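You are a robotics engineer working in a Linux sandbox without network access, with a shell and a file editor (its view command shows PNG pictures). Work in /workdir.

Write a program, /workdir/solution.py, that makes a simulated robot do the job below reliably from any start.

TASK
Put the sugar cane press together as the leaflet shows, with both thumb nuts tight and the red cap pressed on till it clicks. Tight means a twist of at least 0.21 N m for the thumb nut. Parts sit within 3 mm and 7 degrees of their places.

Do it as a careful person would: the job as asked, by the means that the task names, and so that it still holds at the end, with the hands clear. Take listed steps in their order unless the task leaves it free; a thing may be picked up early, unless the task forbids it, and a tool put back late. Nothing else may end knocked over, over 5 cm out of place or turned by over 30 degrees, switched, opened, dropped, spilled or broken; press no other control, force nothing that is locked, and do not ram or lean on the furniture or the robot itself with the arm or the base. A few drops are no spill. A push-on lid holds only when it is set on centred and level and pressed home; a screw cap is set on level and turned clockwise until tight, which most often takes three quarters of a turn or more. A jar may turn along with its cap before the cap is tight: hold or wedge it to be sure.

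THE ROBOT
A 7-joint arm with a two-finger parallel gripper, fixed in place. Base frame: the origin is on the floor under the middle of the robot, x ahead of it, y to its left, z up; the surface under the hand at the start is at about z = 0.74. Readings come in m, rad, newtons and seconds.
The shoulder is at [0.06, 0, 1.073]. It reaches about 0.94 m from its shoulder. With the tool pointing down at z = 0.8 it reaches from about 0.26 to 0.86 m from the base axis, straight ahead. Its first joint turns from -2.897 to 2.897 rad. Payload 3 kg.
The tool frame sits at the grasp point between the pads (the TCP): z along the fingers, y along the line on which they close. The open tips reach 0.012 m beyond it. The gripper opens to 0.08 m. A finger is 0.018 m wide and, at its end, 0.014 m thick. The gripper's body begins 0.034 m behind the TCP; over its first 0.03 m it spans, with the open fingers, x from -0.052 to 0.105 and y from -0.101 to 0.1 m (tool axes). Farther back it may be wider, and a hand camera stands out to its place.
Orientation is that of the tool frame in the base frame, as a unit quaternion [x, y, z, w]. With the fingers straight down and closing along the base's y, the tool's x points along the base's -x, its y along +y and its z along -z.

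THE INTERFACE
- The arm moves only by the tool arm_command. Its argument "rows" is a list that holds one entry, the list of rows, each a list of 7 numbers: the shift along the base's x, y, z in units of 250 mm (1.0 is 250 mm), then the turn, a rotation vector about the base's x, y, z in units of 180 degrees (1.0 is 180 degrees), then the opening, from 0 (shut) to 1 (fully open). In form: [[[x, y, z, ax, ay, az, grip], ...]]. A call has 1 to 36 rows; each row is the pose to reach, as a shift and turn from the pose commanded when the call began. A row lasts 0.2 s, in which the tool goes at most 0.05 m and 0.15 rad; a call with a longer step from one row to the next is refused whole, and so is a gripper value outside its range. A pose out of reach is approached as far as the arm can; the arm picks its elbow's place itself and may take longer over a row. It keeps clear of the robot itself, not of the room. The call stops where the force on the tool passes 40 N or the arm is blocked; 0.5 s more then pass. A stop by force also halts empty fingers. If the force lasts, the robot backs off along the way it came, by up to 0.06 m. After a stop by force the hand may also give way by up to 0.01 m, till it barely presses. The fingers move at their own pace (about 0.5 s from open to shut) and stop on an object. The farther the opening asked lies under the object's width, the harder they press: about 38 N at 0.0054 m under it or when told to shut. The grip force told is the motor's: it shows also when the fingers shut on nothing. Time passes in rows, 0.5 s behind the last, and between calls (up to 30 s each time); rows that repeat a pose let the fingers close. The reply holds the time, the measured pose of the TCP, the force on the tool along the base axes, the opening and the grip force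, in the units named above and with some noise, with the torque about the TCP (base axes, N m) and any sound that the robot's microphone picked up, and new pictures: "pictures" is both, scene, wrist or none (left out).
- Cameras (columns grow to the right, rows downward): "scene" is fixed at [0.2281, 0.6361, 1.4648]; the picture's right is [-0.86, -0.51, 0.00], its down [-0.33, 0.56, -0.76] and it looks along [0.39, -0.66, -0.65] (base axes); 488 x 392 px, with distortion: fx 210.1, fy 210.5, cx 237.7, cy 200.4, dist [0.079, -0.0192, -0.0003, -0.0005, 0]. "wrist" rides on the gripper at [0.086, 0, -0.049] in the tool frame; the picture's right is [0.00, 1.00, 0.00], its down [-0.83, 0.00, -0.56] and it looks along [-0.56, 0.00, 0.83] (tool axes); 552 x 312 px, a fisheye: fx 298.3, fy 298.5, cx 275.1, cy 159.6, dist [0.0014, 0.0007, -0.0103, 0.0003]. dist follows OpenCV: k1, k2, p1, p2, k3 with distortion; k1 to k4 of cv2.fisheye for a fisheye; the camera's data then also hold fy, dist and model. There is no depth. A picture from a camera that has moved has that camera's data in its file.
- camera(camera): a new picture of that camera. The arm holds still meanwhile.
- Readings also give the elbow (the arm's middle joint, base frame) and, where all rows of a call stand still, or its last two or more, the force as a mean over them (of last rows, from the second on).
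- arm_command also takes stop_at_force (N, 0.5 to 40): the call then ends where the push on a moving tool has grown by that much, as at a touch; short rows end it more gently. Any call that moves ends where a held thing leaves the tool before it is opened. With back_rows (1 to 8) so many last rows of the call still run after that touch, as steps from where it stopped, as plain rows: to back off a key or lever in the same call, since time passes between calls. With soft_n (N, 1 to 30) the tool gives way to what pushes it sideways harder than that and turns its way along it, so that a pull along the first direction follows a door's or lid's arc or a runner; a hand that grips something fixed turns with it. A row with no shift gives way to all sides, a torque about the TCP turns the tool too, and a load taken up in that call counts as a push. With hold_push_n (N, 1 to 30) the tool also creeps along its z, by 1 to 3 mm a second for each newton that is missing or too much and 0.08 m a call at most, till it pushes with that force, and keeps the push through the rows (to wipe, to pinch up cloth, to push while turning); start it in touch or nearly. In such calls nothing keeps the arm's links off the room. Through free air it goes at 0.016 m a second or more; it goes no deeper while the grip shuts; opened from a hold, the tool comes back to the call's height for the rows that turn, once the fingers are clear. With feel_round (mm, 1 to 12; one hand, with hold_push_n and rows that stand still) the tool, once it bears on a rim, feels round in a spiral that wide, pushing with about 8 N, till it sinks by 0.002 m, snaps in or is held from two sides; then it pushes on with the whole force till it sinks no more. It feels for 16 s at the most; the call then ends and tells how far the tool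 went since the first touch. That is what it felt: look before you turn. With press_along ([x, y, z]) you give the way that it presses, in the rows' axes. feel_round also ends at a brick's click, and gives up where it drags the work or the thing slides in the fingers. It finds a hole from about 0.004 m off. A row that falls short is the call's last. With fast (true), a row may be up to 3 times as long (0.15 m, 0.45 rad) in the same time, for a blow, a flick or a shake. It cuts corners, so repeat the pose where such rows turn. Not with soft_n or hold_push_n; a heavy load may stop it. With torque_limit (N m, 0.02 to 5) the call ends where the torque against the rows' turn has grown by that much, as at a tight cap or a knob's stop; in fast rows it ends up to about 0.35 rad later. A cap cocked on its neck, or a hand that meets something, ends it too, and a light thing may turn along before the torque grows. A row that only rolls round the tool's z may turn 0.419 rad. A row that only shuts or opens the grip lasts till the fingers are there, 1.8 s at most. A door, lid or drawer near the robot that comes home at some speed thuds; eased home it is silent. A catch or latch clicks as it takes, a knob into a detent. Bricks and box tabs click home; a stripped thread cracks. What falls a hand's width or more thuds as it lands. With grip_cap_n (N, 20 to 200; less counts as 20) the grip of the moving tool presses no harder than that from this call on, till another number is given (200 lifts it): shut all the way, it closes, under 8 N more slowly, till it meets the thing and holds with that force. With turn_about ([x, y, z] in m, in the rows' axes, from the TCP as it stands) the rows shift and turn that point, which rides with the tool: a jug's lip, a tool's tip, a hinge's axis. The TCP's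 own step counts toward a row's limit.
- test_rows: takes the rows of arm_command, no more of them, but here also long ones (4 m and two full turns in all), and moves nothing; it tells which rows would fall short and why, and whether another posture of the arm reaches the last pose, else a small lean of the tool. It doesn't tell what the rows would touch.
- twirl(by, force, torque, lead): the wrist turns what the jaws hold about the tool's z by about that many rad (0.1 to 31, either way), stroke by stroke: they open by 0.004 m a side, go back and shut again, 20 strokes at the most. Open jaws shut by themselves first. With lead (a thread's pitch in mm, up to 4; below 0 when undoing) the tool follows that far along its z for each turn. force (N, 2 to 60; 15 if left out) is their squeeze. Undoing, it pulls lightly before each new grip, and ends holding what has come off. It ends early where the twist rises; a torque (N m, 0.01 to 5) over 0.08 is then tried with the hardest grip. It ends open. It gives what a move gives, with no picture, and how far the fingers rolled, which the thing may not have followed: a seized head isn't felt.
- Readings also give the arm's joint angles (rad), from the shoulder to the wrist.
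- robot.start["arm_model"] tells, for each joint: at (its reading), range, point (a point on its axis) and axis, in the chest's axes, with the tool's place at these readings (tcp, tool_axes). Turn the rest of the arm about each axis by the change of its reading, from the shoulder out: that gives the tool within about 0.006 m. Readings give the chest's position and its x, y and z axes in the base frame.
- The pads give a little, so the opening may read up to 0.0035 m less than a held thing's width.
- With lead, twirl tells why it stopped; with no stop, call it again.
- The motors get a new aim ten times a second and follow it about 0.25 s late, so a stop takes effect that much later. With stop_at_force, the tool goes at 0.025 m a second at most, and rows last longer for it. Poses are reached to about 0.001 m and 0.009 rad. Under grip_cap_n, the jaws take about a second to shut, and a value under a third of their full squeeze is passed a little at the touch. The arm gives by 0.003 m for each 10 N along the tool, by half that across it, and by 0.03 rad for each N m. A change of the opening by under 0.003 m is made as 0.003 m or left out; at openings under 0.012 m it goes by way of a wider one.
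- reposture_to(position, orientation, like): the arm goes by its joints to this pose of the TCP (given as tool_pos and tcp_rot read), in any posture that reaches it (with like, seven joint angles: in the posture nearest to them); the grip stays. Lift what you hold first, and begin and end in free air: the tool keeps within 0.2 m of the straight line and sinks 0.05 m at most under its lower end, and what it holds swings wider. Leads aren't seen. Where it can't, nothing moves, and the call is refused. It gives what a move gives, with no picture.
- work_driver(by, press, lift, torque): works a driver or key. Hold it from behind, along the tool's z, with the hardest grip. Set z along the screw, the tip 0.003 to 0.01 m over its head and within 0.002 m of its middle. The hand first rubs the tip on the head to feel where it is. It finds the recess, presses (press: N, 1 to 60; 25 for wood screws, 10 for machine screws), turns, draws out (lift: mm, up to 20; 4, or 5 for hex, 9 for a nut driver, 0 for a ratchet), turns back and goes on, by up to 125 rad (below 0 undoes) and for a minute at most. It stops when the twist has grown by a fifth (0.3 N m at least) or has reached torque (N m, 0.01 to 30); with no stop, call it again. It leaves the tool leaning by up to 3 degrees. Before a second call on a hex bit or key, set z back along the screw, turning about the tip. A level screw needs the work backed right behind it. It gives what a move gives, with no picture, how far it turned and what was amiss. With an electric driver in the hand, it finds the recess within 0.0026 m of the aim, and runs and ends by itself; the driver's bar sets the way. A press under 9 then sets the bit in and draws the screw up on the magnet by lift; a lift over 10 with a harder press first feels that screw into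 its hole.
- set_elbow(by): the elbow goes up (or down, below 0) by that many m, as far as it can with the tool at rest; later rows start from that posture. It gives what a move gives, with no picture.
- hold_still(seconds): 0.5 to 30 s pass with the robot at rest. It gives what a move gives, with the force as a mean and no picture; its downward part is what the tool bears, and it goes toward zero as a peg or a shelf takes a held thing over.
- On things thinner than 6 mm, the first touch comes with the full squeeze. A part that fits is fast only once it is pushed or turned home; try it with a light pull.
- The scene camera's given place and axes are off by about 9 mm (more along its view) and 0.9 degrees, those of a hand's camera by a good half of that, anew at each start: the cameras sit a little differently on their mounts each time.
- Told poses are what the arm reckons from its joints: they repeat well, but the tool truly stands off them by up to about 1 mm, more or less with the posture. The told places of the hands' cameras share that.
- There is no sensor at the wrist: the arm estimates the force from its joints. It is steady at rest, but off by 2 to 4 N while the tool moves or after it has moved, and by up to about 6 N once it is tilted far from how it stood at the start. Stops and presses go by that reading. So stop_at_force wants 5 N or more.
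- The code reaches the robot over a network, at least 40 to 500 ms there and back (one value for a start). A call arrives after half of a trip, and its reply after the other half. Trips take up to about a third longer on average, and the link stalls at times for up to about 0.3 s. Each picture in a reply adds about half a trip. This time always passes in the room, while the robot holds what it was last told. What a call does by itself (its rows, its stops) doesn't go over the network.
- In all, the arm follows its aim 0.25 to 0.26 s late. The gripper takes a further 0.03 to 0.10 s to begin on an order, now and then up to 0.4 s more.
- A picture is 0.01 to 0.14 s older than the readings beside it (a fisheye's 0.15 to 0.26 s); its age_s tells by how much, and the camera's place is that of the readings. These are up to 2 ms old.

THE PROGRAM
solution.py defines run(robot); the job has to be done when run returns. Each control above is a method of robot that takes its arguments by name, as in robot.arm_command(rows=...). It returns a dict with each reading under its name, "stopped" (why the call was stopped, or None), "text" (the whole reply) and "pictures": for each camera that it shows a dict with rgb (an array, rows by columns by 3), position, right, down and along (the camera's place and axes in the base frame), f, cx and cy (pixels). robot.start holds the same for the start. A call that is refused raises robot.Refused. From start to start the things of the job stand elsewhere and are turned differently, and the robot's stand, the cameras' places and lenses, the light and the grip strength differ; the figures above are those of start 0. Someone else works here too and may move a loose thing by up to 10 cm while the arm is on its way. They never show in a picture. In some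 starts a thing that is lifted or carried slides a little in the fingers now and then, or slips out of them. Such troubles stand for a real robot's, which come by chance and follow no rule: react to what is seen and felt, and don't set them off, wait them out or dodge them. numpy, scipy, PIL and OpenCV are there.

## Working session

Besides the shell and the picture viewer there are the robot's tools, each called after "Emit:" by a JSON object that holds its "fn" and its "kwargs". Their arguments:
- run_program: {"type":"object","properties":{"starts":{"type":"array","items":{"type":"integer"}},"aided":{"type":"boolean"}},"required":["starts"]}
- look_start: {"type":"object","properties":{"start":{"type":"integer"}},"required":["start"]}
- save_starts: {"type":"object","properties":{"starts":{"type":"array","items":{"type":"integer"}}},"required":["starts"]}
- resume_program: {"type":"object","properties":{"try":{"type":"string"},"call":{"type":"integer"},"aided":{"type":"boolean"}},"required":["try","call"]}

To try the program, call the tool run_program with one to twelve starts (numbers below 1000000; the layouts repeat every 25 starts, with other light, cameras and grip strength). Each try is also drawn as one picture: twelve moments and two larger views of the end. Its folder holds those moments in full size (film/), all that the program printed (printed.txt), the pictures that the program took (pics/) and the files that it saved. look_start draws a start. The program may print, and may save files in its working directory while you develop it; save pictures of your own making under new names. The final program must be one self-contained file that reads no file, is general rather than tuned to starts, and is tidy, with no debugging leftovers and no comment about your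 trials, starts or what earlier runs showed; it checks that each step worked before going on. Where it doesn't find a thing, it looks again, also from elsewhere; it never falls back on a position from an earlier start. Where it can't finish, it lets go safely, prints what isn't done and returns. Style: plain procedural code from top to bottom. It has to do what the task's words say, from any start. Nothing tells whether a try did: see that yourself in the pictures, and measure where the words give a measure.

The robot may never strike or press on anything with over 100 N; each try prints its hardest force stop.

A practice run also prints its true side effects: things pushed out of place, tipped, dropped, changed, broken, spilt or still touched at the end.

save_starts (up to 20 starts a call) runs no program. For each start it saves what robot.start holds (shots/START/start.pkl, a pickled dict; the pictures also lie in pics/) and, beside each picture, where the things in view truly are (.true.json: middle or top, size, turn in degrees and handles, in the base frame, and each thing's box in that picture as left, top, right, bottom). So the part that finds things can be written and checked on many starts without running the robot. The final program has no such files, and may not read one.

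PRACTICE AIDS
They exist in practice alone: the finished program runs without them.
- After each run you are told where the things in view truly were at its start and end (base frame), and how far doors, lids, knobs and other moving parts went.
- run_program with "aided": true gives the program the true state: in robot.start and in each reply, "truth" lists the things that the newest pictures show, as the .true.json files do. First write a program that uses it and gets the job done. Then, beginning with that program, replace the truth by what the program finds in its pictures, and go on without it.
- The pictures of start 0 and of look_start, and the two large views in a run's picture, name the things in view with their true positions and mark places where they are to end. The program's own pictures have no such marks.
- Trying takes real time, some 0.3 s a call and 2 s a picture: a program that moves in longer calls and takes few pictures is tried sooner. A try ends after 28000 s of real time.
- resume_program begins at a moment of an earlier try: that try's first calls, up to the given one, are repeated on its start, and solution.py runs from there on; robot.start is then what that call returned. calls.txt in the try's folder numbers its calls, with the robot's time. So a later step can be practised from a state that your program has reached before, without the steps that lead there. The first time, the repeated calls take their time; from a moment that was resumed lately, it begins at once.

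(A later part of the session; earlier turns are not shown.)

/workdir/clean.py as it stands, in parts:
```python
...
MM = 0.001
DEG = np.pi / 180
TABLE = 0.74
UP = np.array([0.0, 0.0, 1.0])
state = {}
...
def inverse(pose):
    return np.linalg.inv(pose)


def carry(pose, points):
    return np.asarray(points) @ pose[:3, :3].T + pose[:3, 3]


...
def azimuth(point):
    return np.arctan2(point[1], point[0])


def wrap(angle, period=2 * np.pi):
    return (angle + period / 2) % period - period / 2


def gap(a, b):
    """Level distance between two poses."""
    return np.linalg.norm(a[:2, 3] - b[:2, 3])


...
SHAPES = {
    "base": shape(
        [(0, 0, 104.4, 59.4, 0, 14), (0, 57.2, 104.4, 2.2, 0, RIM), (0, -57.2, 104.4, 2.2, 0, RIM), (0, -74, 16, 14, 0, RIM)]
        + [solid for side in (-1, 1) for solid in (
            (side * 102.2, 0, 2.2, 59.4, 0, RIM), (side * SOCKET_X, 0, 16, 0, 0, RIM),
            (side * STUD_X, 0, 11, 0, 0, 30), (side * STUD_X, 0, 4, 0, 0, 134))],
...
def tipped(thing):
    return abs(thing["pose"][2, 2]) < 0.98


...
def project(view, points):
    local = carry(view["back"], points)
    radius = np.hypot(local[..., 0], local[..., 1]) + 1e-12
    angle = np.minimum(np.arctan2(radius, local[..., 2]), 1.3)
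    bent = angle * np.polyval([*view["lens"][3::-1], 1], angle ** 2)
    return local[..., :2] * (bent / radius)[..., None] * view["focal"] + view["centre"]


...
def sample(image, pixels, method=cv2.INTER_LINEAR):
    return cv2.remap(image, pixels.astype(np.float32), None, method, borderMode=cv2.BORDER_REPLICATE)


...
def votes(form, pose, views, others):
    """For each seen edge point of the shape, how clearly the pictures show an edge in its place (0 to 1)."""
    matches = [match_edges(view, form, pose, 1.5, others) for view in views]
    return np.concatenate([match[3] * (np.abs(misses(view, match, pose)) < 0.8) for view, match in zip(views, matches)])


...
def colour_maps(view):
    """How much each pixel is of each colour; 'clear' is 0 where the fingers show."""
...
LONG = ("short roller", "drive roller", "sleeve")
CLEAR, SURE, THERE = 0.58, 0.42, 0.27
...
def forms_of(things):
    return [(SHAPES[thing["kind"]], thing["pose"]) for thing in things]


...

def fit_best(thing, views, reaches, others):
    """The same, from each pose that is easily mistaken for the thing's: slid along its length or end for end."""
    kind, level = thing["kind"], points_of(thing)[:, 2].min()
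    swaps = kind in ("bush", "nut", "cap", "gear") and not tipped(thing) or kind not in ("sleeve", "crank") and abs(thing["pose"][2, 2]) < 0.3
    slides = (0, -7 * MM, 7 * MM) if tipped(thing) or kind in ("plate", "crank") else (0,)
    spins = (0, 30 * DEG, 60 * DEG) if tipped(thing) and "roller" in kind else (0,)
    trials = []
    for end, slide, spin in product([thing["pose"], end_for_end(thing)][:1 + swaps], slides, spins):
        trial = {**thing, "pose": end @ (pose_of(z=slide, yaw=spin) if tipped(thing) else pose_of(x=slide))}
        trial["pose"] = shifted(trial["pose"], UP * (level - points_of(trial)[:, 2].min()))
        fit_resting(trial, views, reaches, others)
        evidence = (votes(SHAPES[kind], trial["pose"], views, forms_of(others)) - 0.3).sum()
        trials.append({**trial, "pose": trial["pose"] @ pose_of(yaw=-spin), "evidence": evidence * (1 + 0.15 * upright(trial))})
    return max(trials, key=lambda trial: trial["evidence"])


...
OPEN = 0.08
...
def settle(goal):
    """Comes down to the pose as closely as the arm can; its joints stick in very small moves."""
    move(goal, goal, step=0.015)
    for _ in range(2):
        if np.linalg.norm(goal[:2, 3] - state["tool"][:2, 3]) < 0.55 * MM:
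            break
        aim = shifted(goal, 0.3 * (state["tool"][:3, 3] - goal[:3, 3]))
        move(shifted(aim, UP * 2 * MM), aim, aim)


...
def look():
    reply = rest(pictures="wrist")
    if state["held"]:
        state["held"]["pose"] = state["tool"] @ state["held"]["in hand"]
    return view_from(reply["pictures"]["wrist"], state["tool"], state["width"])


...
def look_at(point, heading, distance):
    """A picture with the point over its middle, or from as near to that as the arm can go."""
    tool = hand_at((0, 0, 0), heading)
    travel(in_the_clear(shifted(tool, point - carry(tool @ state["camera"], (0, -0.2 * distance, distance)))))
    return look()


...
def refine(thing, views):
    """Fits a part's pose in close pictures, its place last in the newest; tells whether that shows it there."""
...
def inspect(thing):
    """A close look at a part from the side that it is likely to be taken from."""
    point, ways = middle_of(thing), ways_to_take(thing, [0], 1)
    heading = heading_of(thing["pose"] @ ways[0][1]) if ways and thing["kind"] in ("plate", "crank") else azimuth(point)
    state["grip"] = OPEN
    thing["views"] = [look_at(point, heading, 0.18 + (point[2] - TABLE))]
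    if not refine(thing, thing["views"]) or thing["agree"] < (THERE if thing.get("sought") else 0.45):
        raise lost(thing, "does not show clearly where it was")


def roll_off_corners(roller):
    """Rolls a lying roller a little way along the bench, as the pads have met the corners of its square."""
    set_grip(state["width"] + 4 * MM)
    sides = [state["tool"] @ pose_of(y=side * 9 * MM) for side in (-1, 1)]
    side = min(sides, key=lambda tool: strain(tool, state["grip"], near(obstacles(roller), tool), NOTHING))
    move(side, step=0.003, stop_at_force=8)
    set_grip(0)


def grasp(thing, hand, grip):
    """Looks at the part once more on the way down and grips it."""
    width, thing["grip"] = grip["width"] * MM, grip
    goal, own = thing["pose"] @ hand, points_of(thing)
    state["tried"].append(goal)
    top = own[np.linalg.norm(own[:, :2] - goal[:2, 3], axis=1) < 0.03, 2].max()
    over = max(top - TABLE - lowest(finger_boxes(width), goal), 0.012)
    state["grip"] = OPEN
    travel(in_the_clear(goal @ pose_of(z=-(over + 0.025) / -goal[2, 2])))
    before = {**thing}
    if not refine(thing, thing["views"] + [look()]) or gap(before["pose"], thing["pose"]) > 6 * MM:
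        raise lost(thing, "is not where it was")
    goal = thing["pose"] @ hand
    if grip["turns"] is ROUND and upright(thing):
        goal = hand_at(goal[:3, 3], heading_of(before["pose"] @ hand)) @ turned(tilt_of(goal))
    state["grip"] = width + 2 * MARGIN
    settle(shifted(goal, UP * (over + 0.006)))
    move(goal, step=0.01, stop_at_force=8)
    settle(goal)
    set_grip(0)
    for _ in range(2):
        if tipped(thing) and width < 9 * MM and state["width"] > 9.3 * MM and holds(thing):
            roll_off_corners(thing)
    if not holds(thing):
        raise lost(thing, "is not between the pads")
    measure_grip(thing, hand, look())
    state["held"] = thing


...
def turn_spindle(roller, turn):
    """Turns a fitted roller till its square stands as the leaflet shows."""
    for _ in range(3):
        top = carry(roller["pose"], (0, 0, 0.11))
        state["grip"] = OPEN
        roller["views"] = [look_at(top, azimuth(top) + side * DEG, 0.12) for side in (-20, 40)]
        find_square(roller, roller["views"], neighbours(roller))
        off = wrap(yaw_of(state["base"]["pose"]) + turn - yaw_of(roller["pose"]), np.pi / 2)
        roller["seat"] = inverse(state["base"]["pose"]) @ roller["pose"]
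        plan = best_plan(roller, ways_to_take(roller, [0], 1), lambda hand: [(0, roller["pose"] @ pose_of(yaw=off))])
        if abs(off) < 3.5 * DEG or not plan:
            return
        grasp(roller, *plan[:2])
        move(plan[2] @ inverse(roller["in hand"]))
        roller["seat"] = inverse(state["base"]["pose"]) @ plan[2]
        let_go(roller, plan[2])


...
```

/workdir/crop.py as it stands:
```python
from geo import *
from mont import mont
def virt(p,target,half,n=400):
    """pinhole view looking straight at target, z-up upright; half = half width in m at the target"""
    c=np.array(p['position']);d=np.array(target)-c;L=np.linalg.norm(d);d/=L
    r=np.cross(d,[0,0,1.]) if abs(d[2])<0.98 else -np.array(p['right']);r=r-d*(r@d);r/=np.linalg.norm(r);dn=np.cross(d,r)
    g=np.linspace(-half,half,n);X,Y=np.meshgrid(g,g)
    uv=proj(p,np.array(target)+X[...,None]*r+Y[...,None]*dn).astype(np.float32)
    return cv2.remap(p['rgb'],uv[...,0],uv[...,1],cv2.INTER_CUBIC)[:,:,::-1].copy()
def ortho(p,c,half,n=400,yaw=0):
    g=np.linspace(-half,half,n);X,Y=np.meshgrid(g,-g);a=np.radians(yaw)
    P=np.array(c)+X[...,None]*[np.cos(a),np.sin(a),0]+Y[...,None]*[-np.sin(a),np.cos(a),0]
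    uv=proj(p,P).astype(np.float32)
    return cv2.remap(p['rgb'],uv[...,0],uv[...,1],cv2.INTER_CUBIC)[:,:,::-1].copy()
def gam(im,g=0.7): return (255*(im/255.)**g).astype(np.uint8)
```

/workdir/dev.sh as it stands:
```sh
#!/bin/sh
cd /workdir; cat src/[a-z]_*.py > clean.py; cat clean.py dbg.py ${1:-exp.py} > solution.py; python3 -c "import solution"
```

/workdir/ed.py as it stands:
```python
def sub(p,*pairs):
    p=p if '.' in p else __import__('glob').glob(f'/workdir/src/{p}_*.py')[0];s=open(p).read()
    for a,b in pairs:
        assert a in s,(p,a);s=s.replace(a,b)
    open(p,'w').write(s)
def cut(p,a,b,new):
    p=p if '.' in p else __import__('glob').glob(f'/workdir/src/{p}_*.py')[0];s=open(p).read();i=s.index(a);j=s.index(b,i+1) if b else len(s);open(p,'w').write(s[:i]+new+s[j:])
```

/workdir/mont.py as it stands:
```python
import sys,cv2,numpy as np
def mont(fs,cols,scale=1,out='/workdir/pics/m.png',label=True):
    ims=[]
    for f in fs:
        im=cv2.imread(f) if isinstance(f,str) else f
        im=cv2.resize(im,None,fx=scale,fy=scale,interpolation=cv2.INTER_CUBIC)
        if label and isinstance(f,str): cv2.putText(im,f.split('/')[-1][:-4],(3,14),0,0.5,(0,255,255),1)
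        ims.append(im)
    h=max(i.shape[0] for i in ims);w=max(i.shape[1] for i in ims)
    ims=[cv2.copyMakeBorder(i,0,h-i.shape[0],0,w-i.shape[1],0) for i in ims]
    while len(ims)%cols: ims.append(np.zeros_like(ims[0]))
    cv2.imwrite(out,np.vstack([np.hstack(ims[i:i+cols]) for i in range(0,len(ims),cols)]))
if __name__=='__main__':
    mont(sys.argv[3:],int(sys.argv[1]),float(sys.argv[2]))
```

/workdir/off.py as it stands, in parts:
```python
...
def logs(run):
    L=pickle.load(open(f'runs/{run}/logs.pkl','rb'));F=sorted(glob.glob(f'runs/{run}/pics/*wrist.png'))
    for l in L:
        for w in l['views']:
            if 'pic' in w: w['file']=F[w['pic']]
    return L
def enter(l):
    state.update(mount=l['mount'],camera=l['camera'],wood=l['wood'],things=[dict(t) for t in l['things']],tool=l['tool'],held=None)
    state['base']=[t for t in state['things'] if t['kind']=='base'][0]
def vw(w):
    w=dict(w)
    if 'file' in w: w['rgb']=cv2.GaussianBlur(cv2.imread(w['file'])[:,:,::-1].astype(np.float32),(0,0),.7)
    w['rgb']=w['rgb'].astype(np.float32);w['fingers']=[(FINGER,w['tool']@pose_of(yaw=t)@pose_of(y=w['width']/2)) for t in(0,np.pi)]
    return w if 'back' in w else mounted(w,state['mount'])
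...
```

View /workdir/pics/m.png

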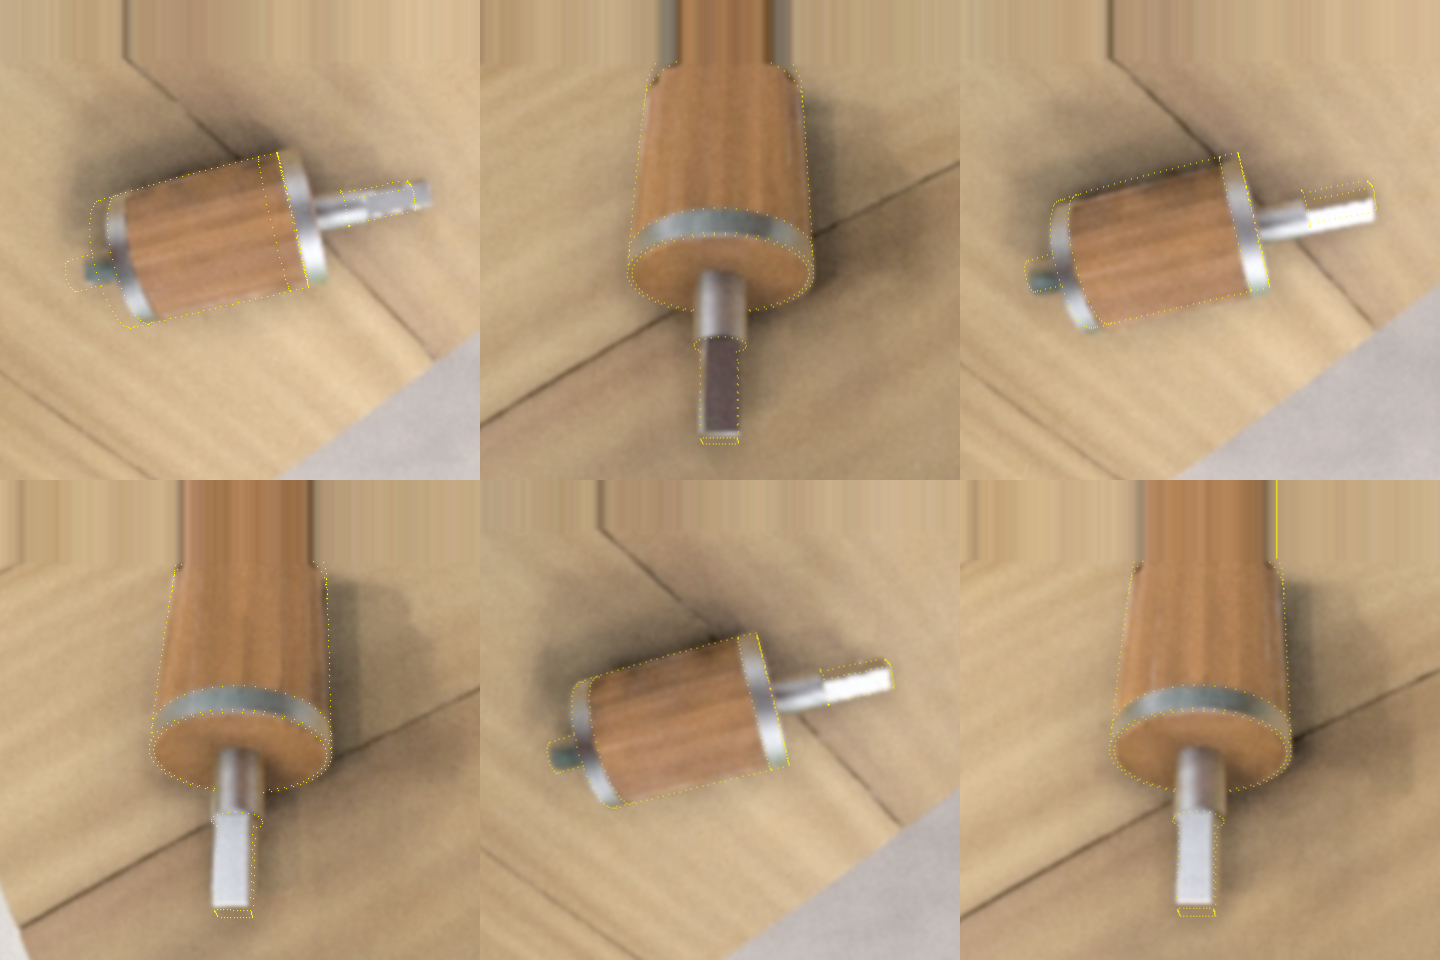

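```bash
cd /workdir && cat > e1.py <<'E'
from ed import *
sub('d',('''def fit_best(thing, views, reaches, others):''','''def bare_share(thing, views):
    """The share of a tipped, long thing's centre line where the pictures show only the bench."""
    if thing["kind"] not in LONG or not tipped(thing):
        return 0.0
    points = carry(thing["pose"], np.outer(np.arange(2 * MM, SHAPES[thing["kind"]]["boxes"][:, 5].max(), 4 * MM), UP))
    return np.mean([sample(colour_maps(view)["wood"], project(view, points)[None]) for view in views])


def fit_best(thing, views, reaches, others):'''),
('''        evidence = (votes(SHAPES[kind], trial["pose"], views, forms_of(others)) - 0.3).sum()
''','''        agree = votes(SHAPES[kind], trial["pose"], views, forms_of(others))
        evidence = (agree * (1 - bare_share(trial, views)) ** 2 - 0.3).sum()
'''))
sub('g',('side * 9 * MM','side * 18 * MM'),('''    for _ in range(2):
        if tipped(thing) and width''','''    for _ in range(3):
        if tipped(thing) and width'''),
('''    state["grip"] = OPEN
    thing["views"] = [look_at(point, heading, 0.18 + (point[2] - TABLE))]
''','''    headings, distance = [heading], 0.18 + point[2] - TABLE
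    if tipped(thing) and thing["kind"] in LONG:
        across = heading + wrap(azimuth(thing["pose"][:2, 2]) + 90 * DEG - heading, np.pi)
        headings, distance = [across - 25 * DEG, across + 25 * DEG], 0.22
    state["grip"] = OPEN
    thing["views"] = [look_at(point, heading, distance) for heading in headings]
'''),
('''    if not refine(thing, thing["views"] + [look()]) or gap(before["pose"], thing["pose"]) > 6 * MM:
''','''    if not refine(thing, thing["views"] + [look()]) or gap(before["pose"], thing["pose"]) > (12 if thing["agree"] > SURE else 6) * MM:
'''))
E
python3 e1.py && cat src/[a-z]_*.py > clean.py && cat > t30.py <<'E'
from off import *
import os
runs=[r for r in sorted(os.listdir('runs')) if r[:3]>='033' and os.path.exists(f'runs/{r}/logs.pkl')]
for run in runs:
    L=logs(run)
    for i,l in enumerate(L):
        if l['tag']=='located' and l['kind'] in LONG and tipped(l['thing']):
            enter(l);V=[vw(w) for w in l['views']]
            t=min([t for t in state['things'] if t['kind']==l['kind']],key=lambda t:gap(t['pose'],l['thing']['pose']))
            r=refine(t,V)
            nxt=[m for m in L[i+1:i+2] if m['tag']=='located' and m['kind']==l['kind']]
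            d=lambda a,b:np.round((inverse(a)@b)[:3,3]*1000,1)
            print(run,l['n'],l['kind'],l['txt'],len(V),'| new %.2f'%t['agree'],d(l['thing']['pose'],t['pose']),'bare %.2f'%bare_share(t,V), d(nxt[0]['thing']['pose'],t['pose']) if nxt else '')
E
python3 t30.py
```

```text
038_start100 18 short roller 0.71/0.71 d [0.6 0.6] 0 up 0.0 1 | new 0.71 [ 0. -0. -0.] bare 0.01 [ 0.   0.2 -0.2]
038_start100 19 short roller 0.66/0.55 d [ 0.3 -0.1] -0 up 0.0 2 | new 0.55 [ 0. -0.  0.] bare 0.05 
038_start100 23 short roller 0.59/0.58 d [-8.6  5.9] -0 up -0.0 1 | new 0.59 [ 0. -0.  0.] bare 0.00 [ 0.  -0.1 -0.8]
038_start100 24 short roller 0.51/0.60 d [-0.7  0.3] 0 up -0.0 2 | new 0.59 [0. 0. 0.] bare 0.01 
038_start100 33 drive roller 0.55/0.56 d [-0.1  0.7] -0 up 0.0 1 | new 0.56 [0.  0.1 0. ] bare 0.00 [ 0.  -0.7 -0.8]
038_start100 34 drive roller 0.51/0.50 d [-1.  -0.3] -0 up 0.0 2 | new 0.50 [ 0.  0. -0.] bare 0.00 
038_start122 47 sleeve 0.84/0.84 d [-0.3  0.3] 0 up 0.0 1 | new 0.83 [ 0. -0.  0.] bare 0.00 [ 0.  -0.2 -0.5]
038_start122 48 sleeve 0.79/0.80 d [-0.3  0.5] -0 up 0.0 2 | new 0.80 [ 0. -0.  0.] bare 0.00 
038_start124 26 drive roller 0.63/0.64 d [0.1 0.1] 0 up 0.0 1 | new 0.64 [-0.  0. -0.] bare 0.00 [0.  1.1 0.2]
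038_start124 27 drive roller 0.59/0.67 d [0.1 1.1] 0 up 0.0 2 | new 0.68 [ 0. -0.  0.] bare 0.00 
038_start124 31 drive roller 0.39/0.39 d [ 0.7 -0.4] -1 up -0.0 1 | new 0.51 [ 0.  -4.2 -0. ] bare 0.00 
038_start124 33 drive roller 0.54/0.55 d [-1.1 -1.1] -1 up 0.0 1 | new 0.55 [ 0.  0. -0.] bare 0.00 [-0.  -0.2 -1.7]
038_start124 34 drive roller 0.46/0.41 d [-0.2  1.7] -0 up 0.0 2 | new 0.41 [-0.  0. -0.] bare 0.00 
039_start0 2 short roller 0.59/0.58 d [87.3 36.6] -0 up -0.0 1 | new 0.59 [ 0.  -0.2 93.9] bare 0.01 [ 0.  -0.2  0.3]
039_start0 3 short roller 0.58/0.56 d [-87.3 -35.5] 0 up 0.0 2 | new 0.56 [ 0. -0.  0.] bare 0.02 
039_start0 5 short roller 0.63/0.63 d [-0.  -0.2] 0 up 0.0 1 | new 0.63 [0. 0. 0.] bare 0.01 [ 0.  -0.3  0.2]
039_start0 6 short roller 0.60/0.56 d [-0.3  0.2] -0 up 0.0 2 | new 0.56 [ 0. -0. -0.] bare 0.04 
039_start0 10 short roller 0.57/0.57 d [ 4.4 -2.4] -1 up -0.0 1 | new 0.55 [ 0.  -0.2  6.2] bare 0.00 [ 0.   0.  -0.7]
039_start0 11 short roller 0.51/0.52 d [-5.8  3.7] 1 up -0.0 2 | new 0.53 [0.  0.2 0. ] bare 0.01 
039_start0 13 short roller 0.54/0.53 d [ 4.9 -2.5] 0 up 0.0 1 | new 0.58 [ 0.  -0.1  6.2] bare 0.00 [ 0.   0.  -0.3]
039_start0 14 short roller 0.56/0.58 d [-5.5  3.5] 0 up 0.0 2 | new 0.57 [ 0.  0. -0.] bare 0.01 
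039_start0 16 short roller 0.57/0.57 d [ 4.7 -3. ] -1 up 0.0 1 | new 0.58 [ 0.  -0.3  6.2] bare 0.00 [ 0.  -0.  -0.5]
039_start0 17 short roller 0.56/0.56 d [-5.6  3.7] 0 up 0.0 2 | new 0.57 [ 0. -0.  0.] bare 0.01 
039_start0 19 short roller 0.60/0.59 d [0.2 1.1] 1 up 0.0 1 | new 0.60 [-0. -0. -0.] bare 0.01 [-0.  -0.4 -0.5]
039_start0 20 short roller 0.56/0.54 d [-0.6 -0.1] 0 up 0.0 2 | new 0.54 [-0.  0. -0.] bare 0.01 
039_start0 22 short roller 0.50/0.49 d [2.4 0.7] 1 up 0.0 1 | new 0.56 [-0.  -2.2 -0.2] bare 0.01 [-0.  -0.7 -0.7]
039_start0 23 short roller 0.49/0.39 d [0.3 1.5] -1 up 0.0 2 | new 0.39 [-0. -0. -0.] bare 0.01 
039_start0 25 short roller 0.56/0.65 d [4.7 3. ] 1 up 0.0 1 | new 0.66 [ 0.   0.1 -0. ] bare 0.01 [-0. -0. -1.]
039_start0 26 short roller 0.52/0.41 d [-0.9  0.4] -0 up 0.0 2 | new 0.41 [-0. -0. -0.] bare 0.01 
039_start0 28 short roller 0.50/0.49 d [ 3.6 -0.2] -1 up 0.0 1 | new 0.64 [-0.  -3.3 -0.2] bare 0.01 [-0.  -0.2 -1.2]
039_start0 29 short roller 0.49/0.38 d [0.7 3.1] 2 up 0.0 2 | new 0.37 [-0. -0. -0.] bare 0.02 
039_start24 2 drive roller 0.70/0.70 d [-0.6  0.6] 1 up 0.0 1 | new 0.70 [ 0. -0.  0.] bare 0.00 [ 0.  -0.1  0. ]
039_start24 3 drive roller 0.68/0.63 d [ 0.  -0.1] -0 up 0.0 2 | new 0.64 [ 0. -0. -0.] bare 0.00 
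039_start24 7 drive roller 0.59/0.59 d [0.9 1.2] -0 up -0.0 1 | new 0.59 [ 0. -0.  0.] bare 0.00 [ 0.  -1.1 -0.2]
039_start24 8 drive roller 0.52/0.48 d [ 1.1 -0.2] 0 up -0.0 2 | new 0.57 [ 0.  -1.8  0.2] bare 0.03 
039_start24 10 drive roller 0.63/0.64 d [5.1 0.9] -1 up -0.0 1 | new 0.64 [ 0.  0. -0.] bare 0.00 [-0.  -0.4  0.2]
039_start24 11 drive roller 0.54/0.42 d [0.4 0.2] -0 up -0.0 2 | new 0.45 [-0. -0. -0.] bare 0.02 
039_start24 13 drive roller 0.56/0.56 d [0.8 0.4] -0 up -0.0 1 | new 0.56 [-0. -0.  0.] bare 0.00 [-0.  -0.6 -0.2]
039_start24 14 drive roller 0.43/0.36 d [ 0.5 -0.3] 0 up -0.0 2 | new 0.36 [-0. -0.  0.] bare 0.02 
039_start24 16 drive roller 0.45/0.44 d [ -6.9 -90.9] -0 up 0.0 1 | new 0.39 [ 0.  -0.1 90.1] bare 0.01 
039_start24 18 drive roller 0.60/0.60 d [ 0.8 93.5] -0 up -0.0 1 | new 0.61 [ 0.  0. -0.] bare 0.00 [ 0. -0.  0.]
039_start24 19 drive roller 0.59/0.56 d [-0.  0.] 0 up -0.0 2 | new 0.56 [ 0. -0. -0.] bare 0.02 
039_start24 21 drive roller 0.41/0.63 d [5.2 1. ] -1 up -0.0 1 | new 0.64 [-0.   0.6 -0. ] bare 0.00 [-0.  -0.2 -0.8]
039_start24 22 drive roller 0.57/0.49 d [-0.8 -0.7] 1 up -0.0 2 | new 0.50 [ 0. -0.  0.] bare 0.02 
039_start24 26 drive roller 0.39/0.55 d [4.9 1.1] -1 up 0.0 1 | new 0.57 [-0.   0.4 -0. ] bare 0.00 [-0.   1.6  0.1]
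039_start24 27 drive roller 0.47/0.48 d [1.2 0.1] 0 up 0.0 2 | new 0.48 [ 0. -0.  0.] bare 0.04 
039_start24 29 drive roller 0.61/0.61 d [2.1 0.5] 0 up 0.0 1 | new 0.62 [ 0. -0.  0.] bare 0.00 [ 0.  -0.   0.2]
039_start24 30 drive roller 0.53/0.55 d [-0.   0.2] 0 up 0.0 2 | new 0.56 [ 0. -0.  0.] bare 0.05 
```

```bash
cd /workdir && : > exp.py && ./dev.sh
```

```text
(no output)
```

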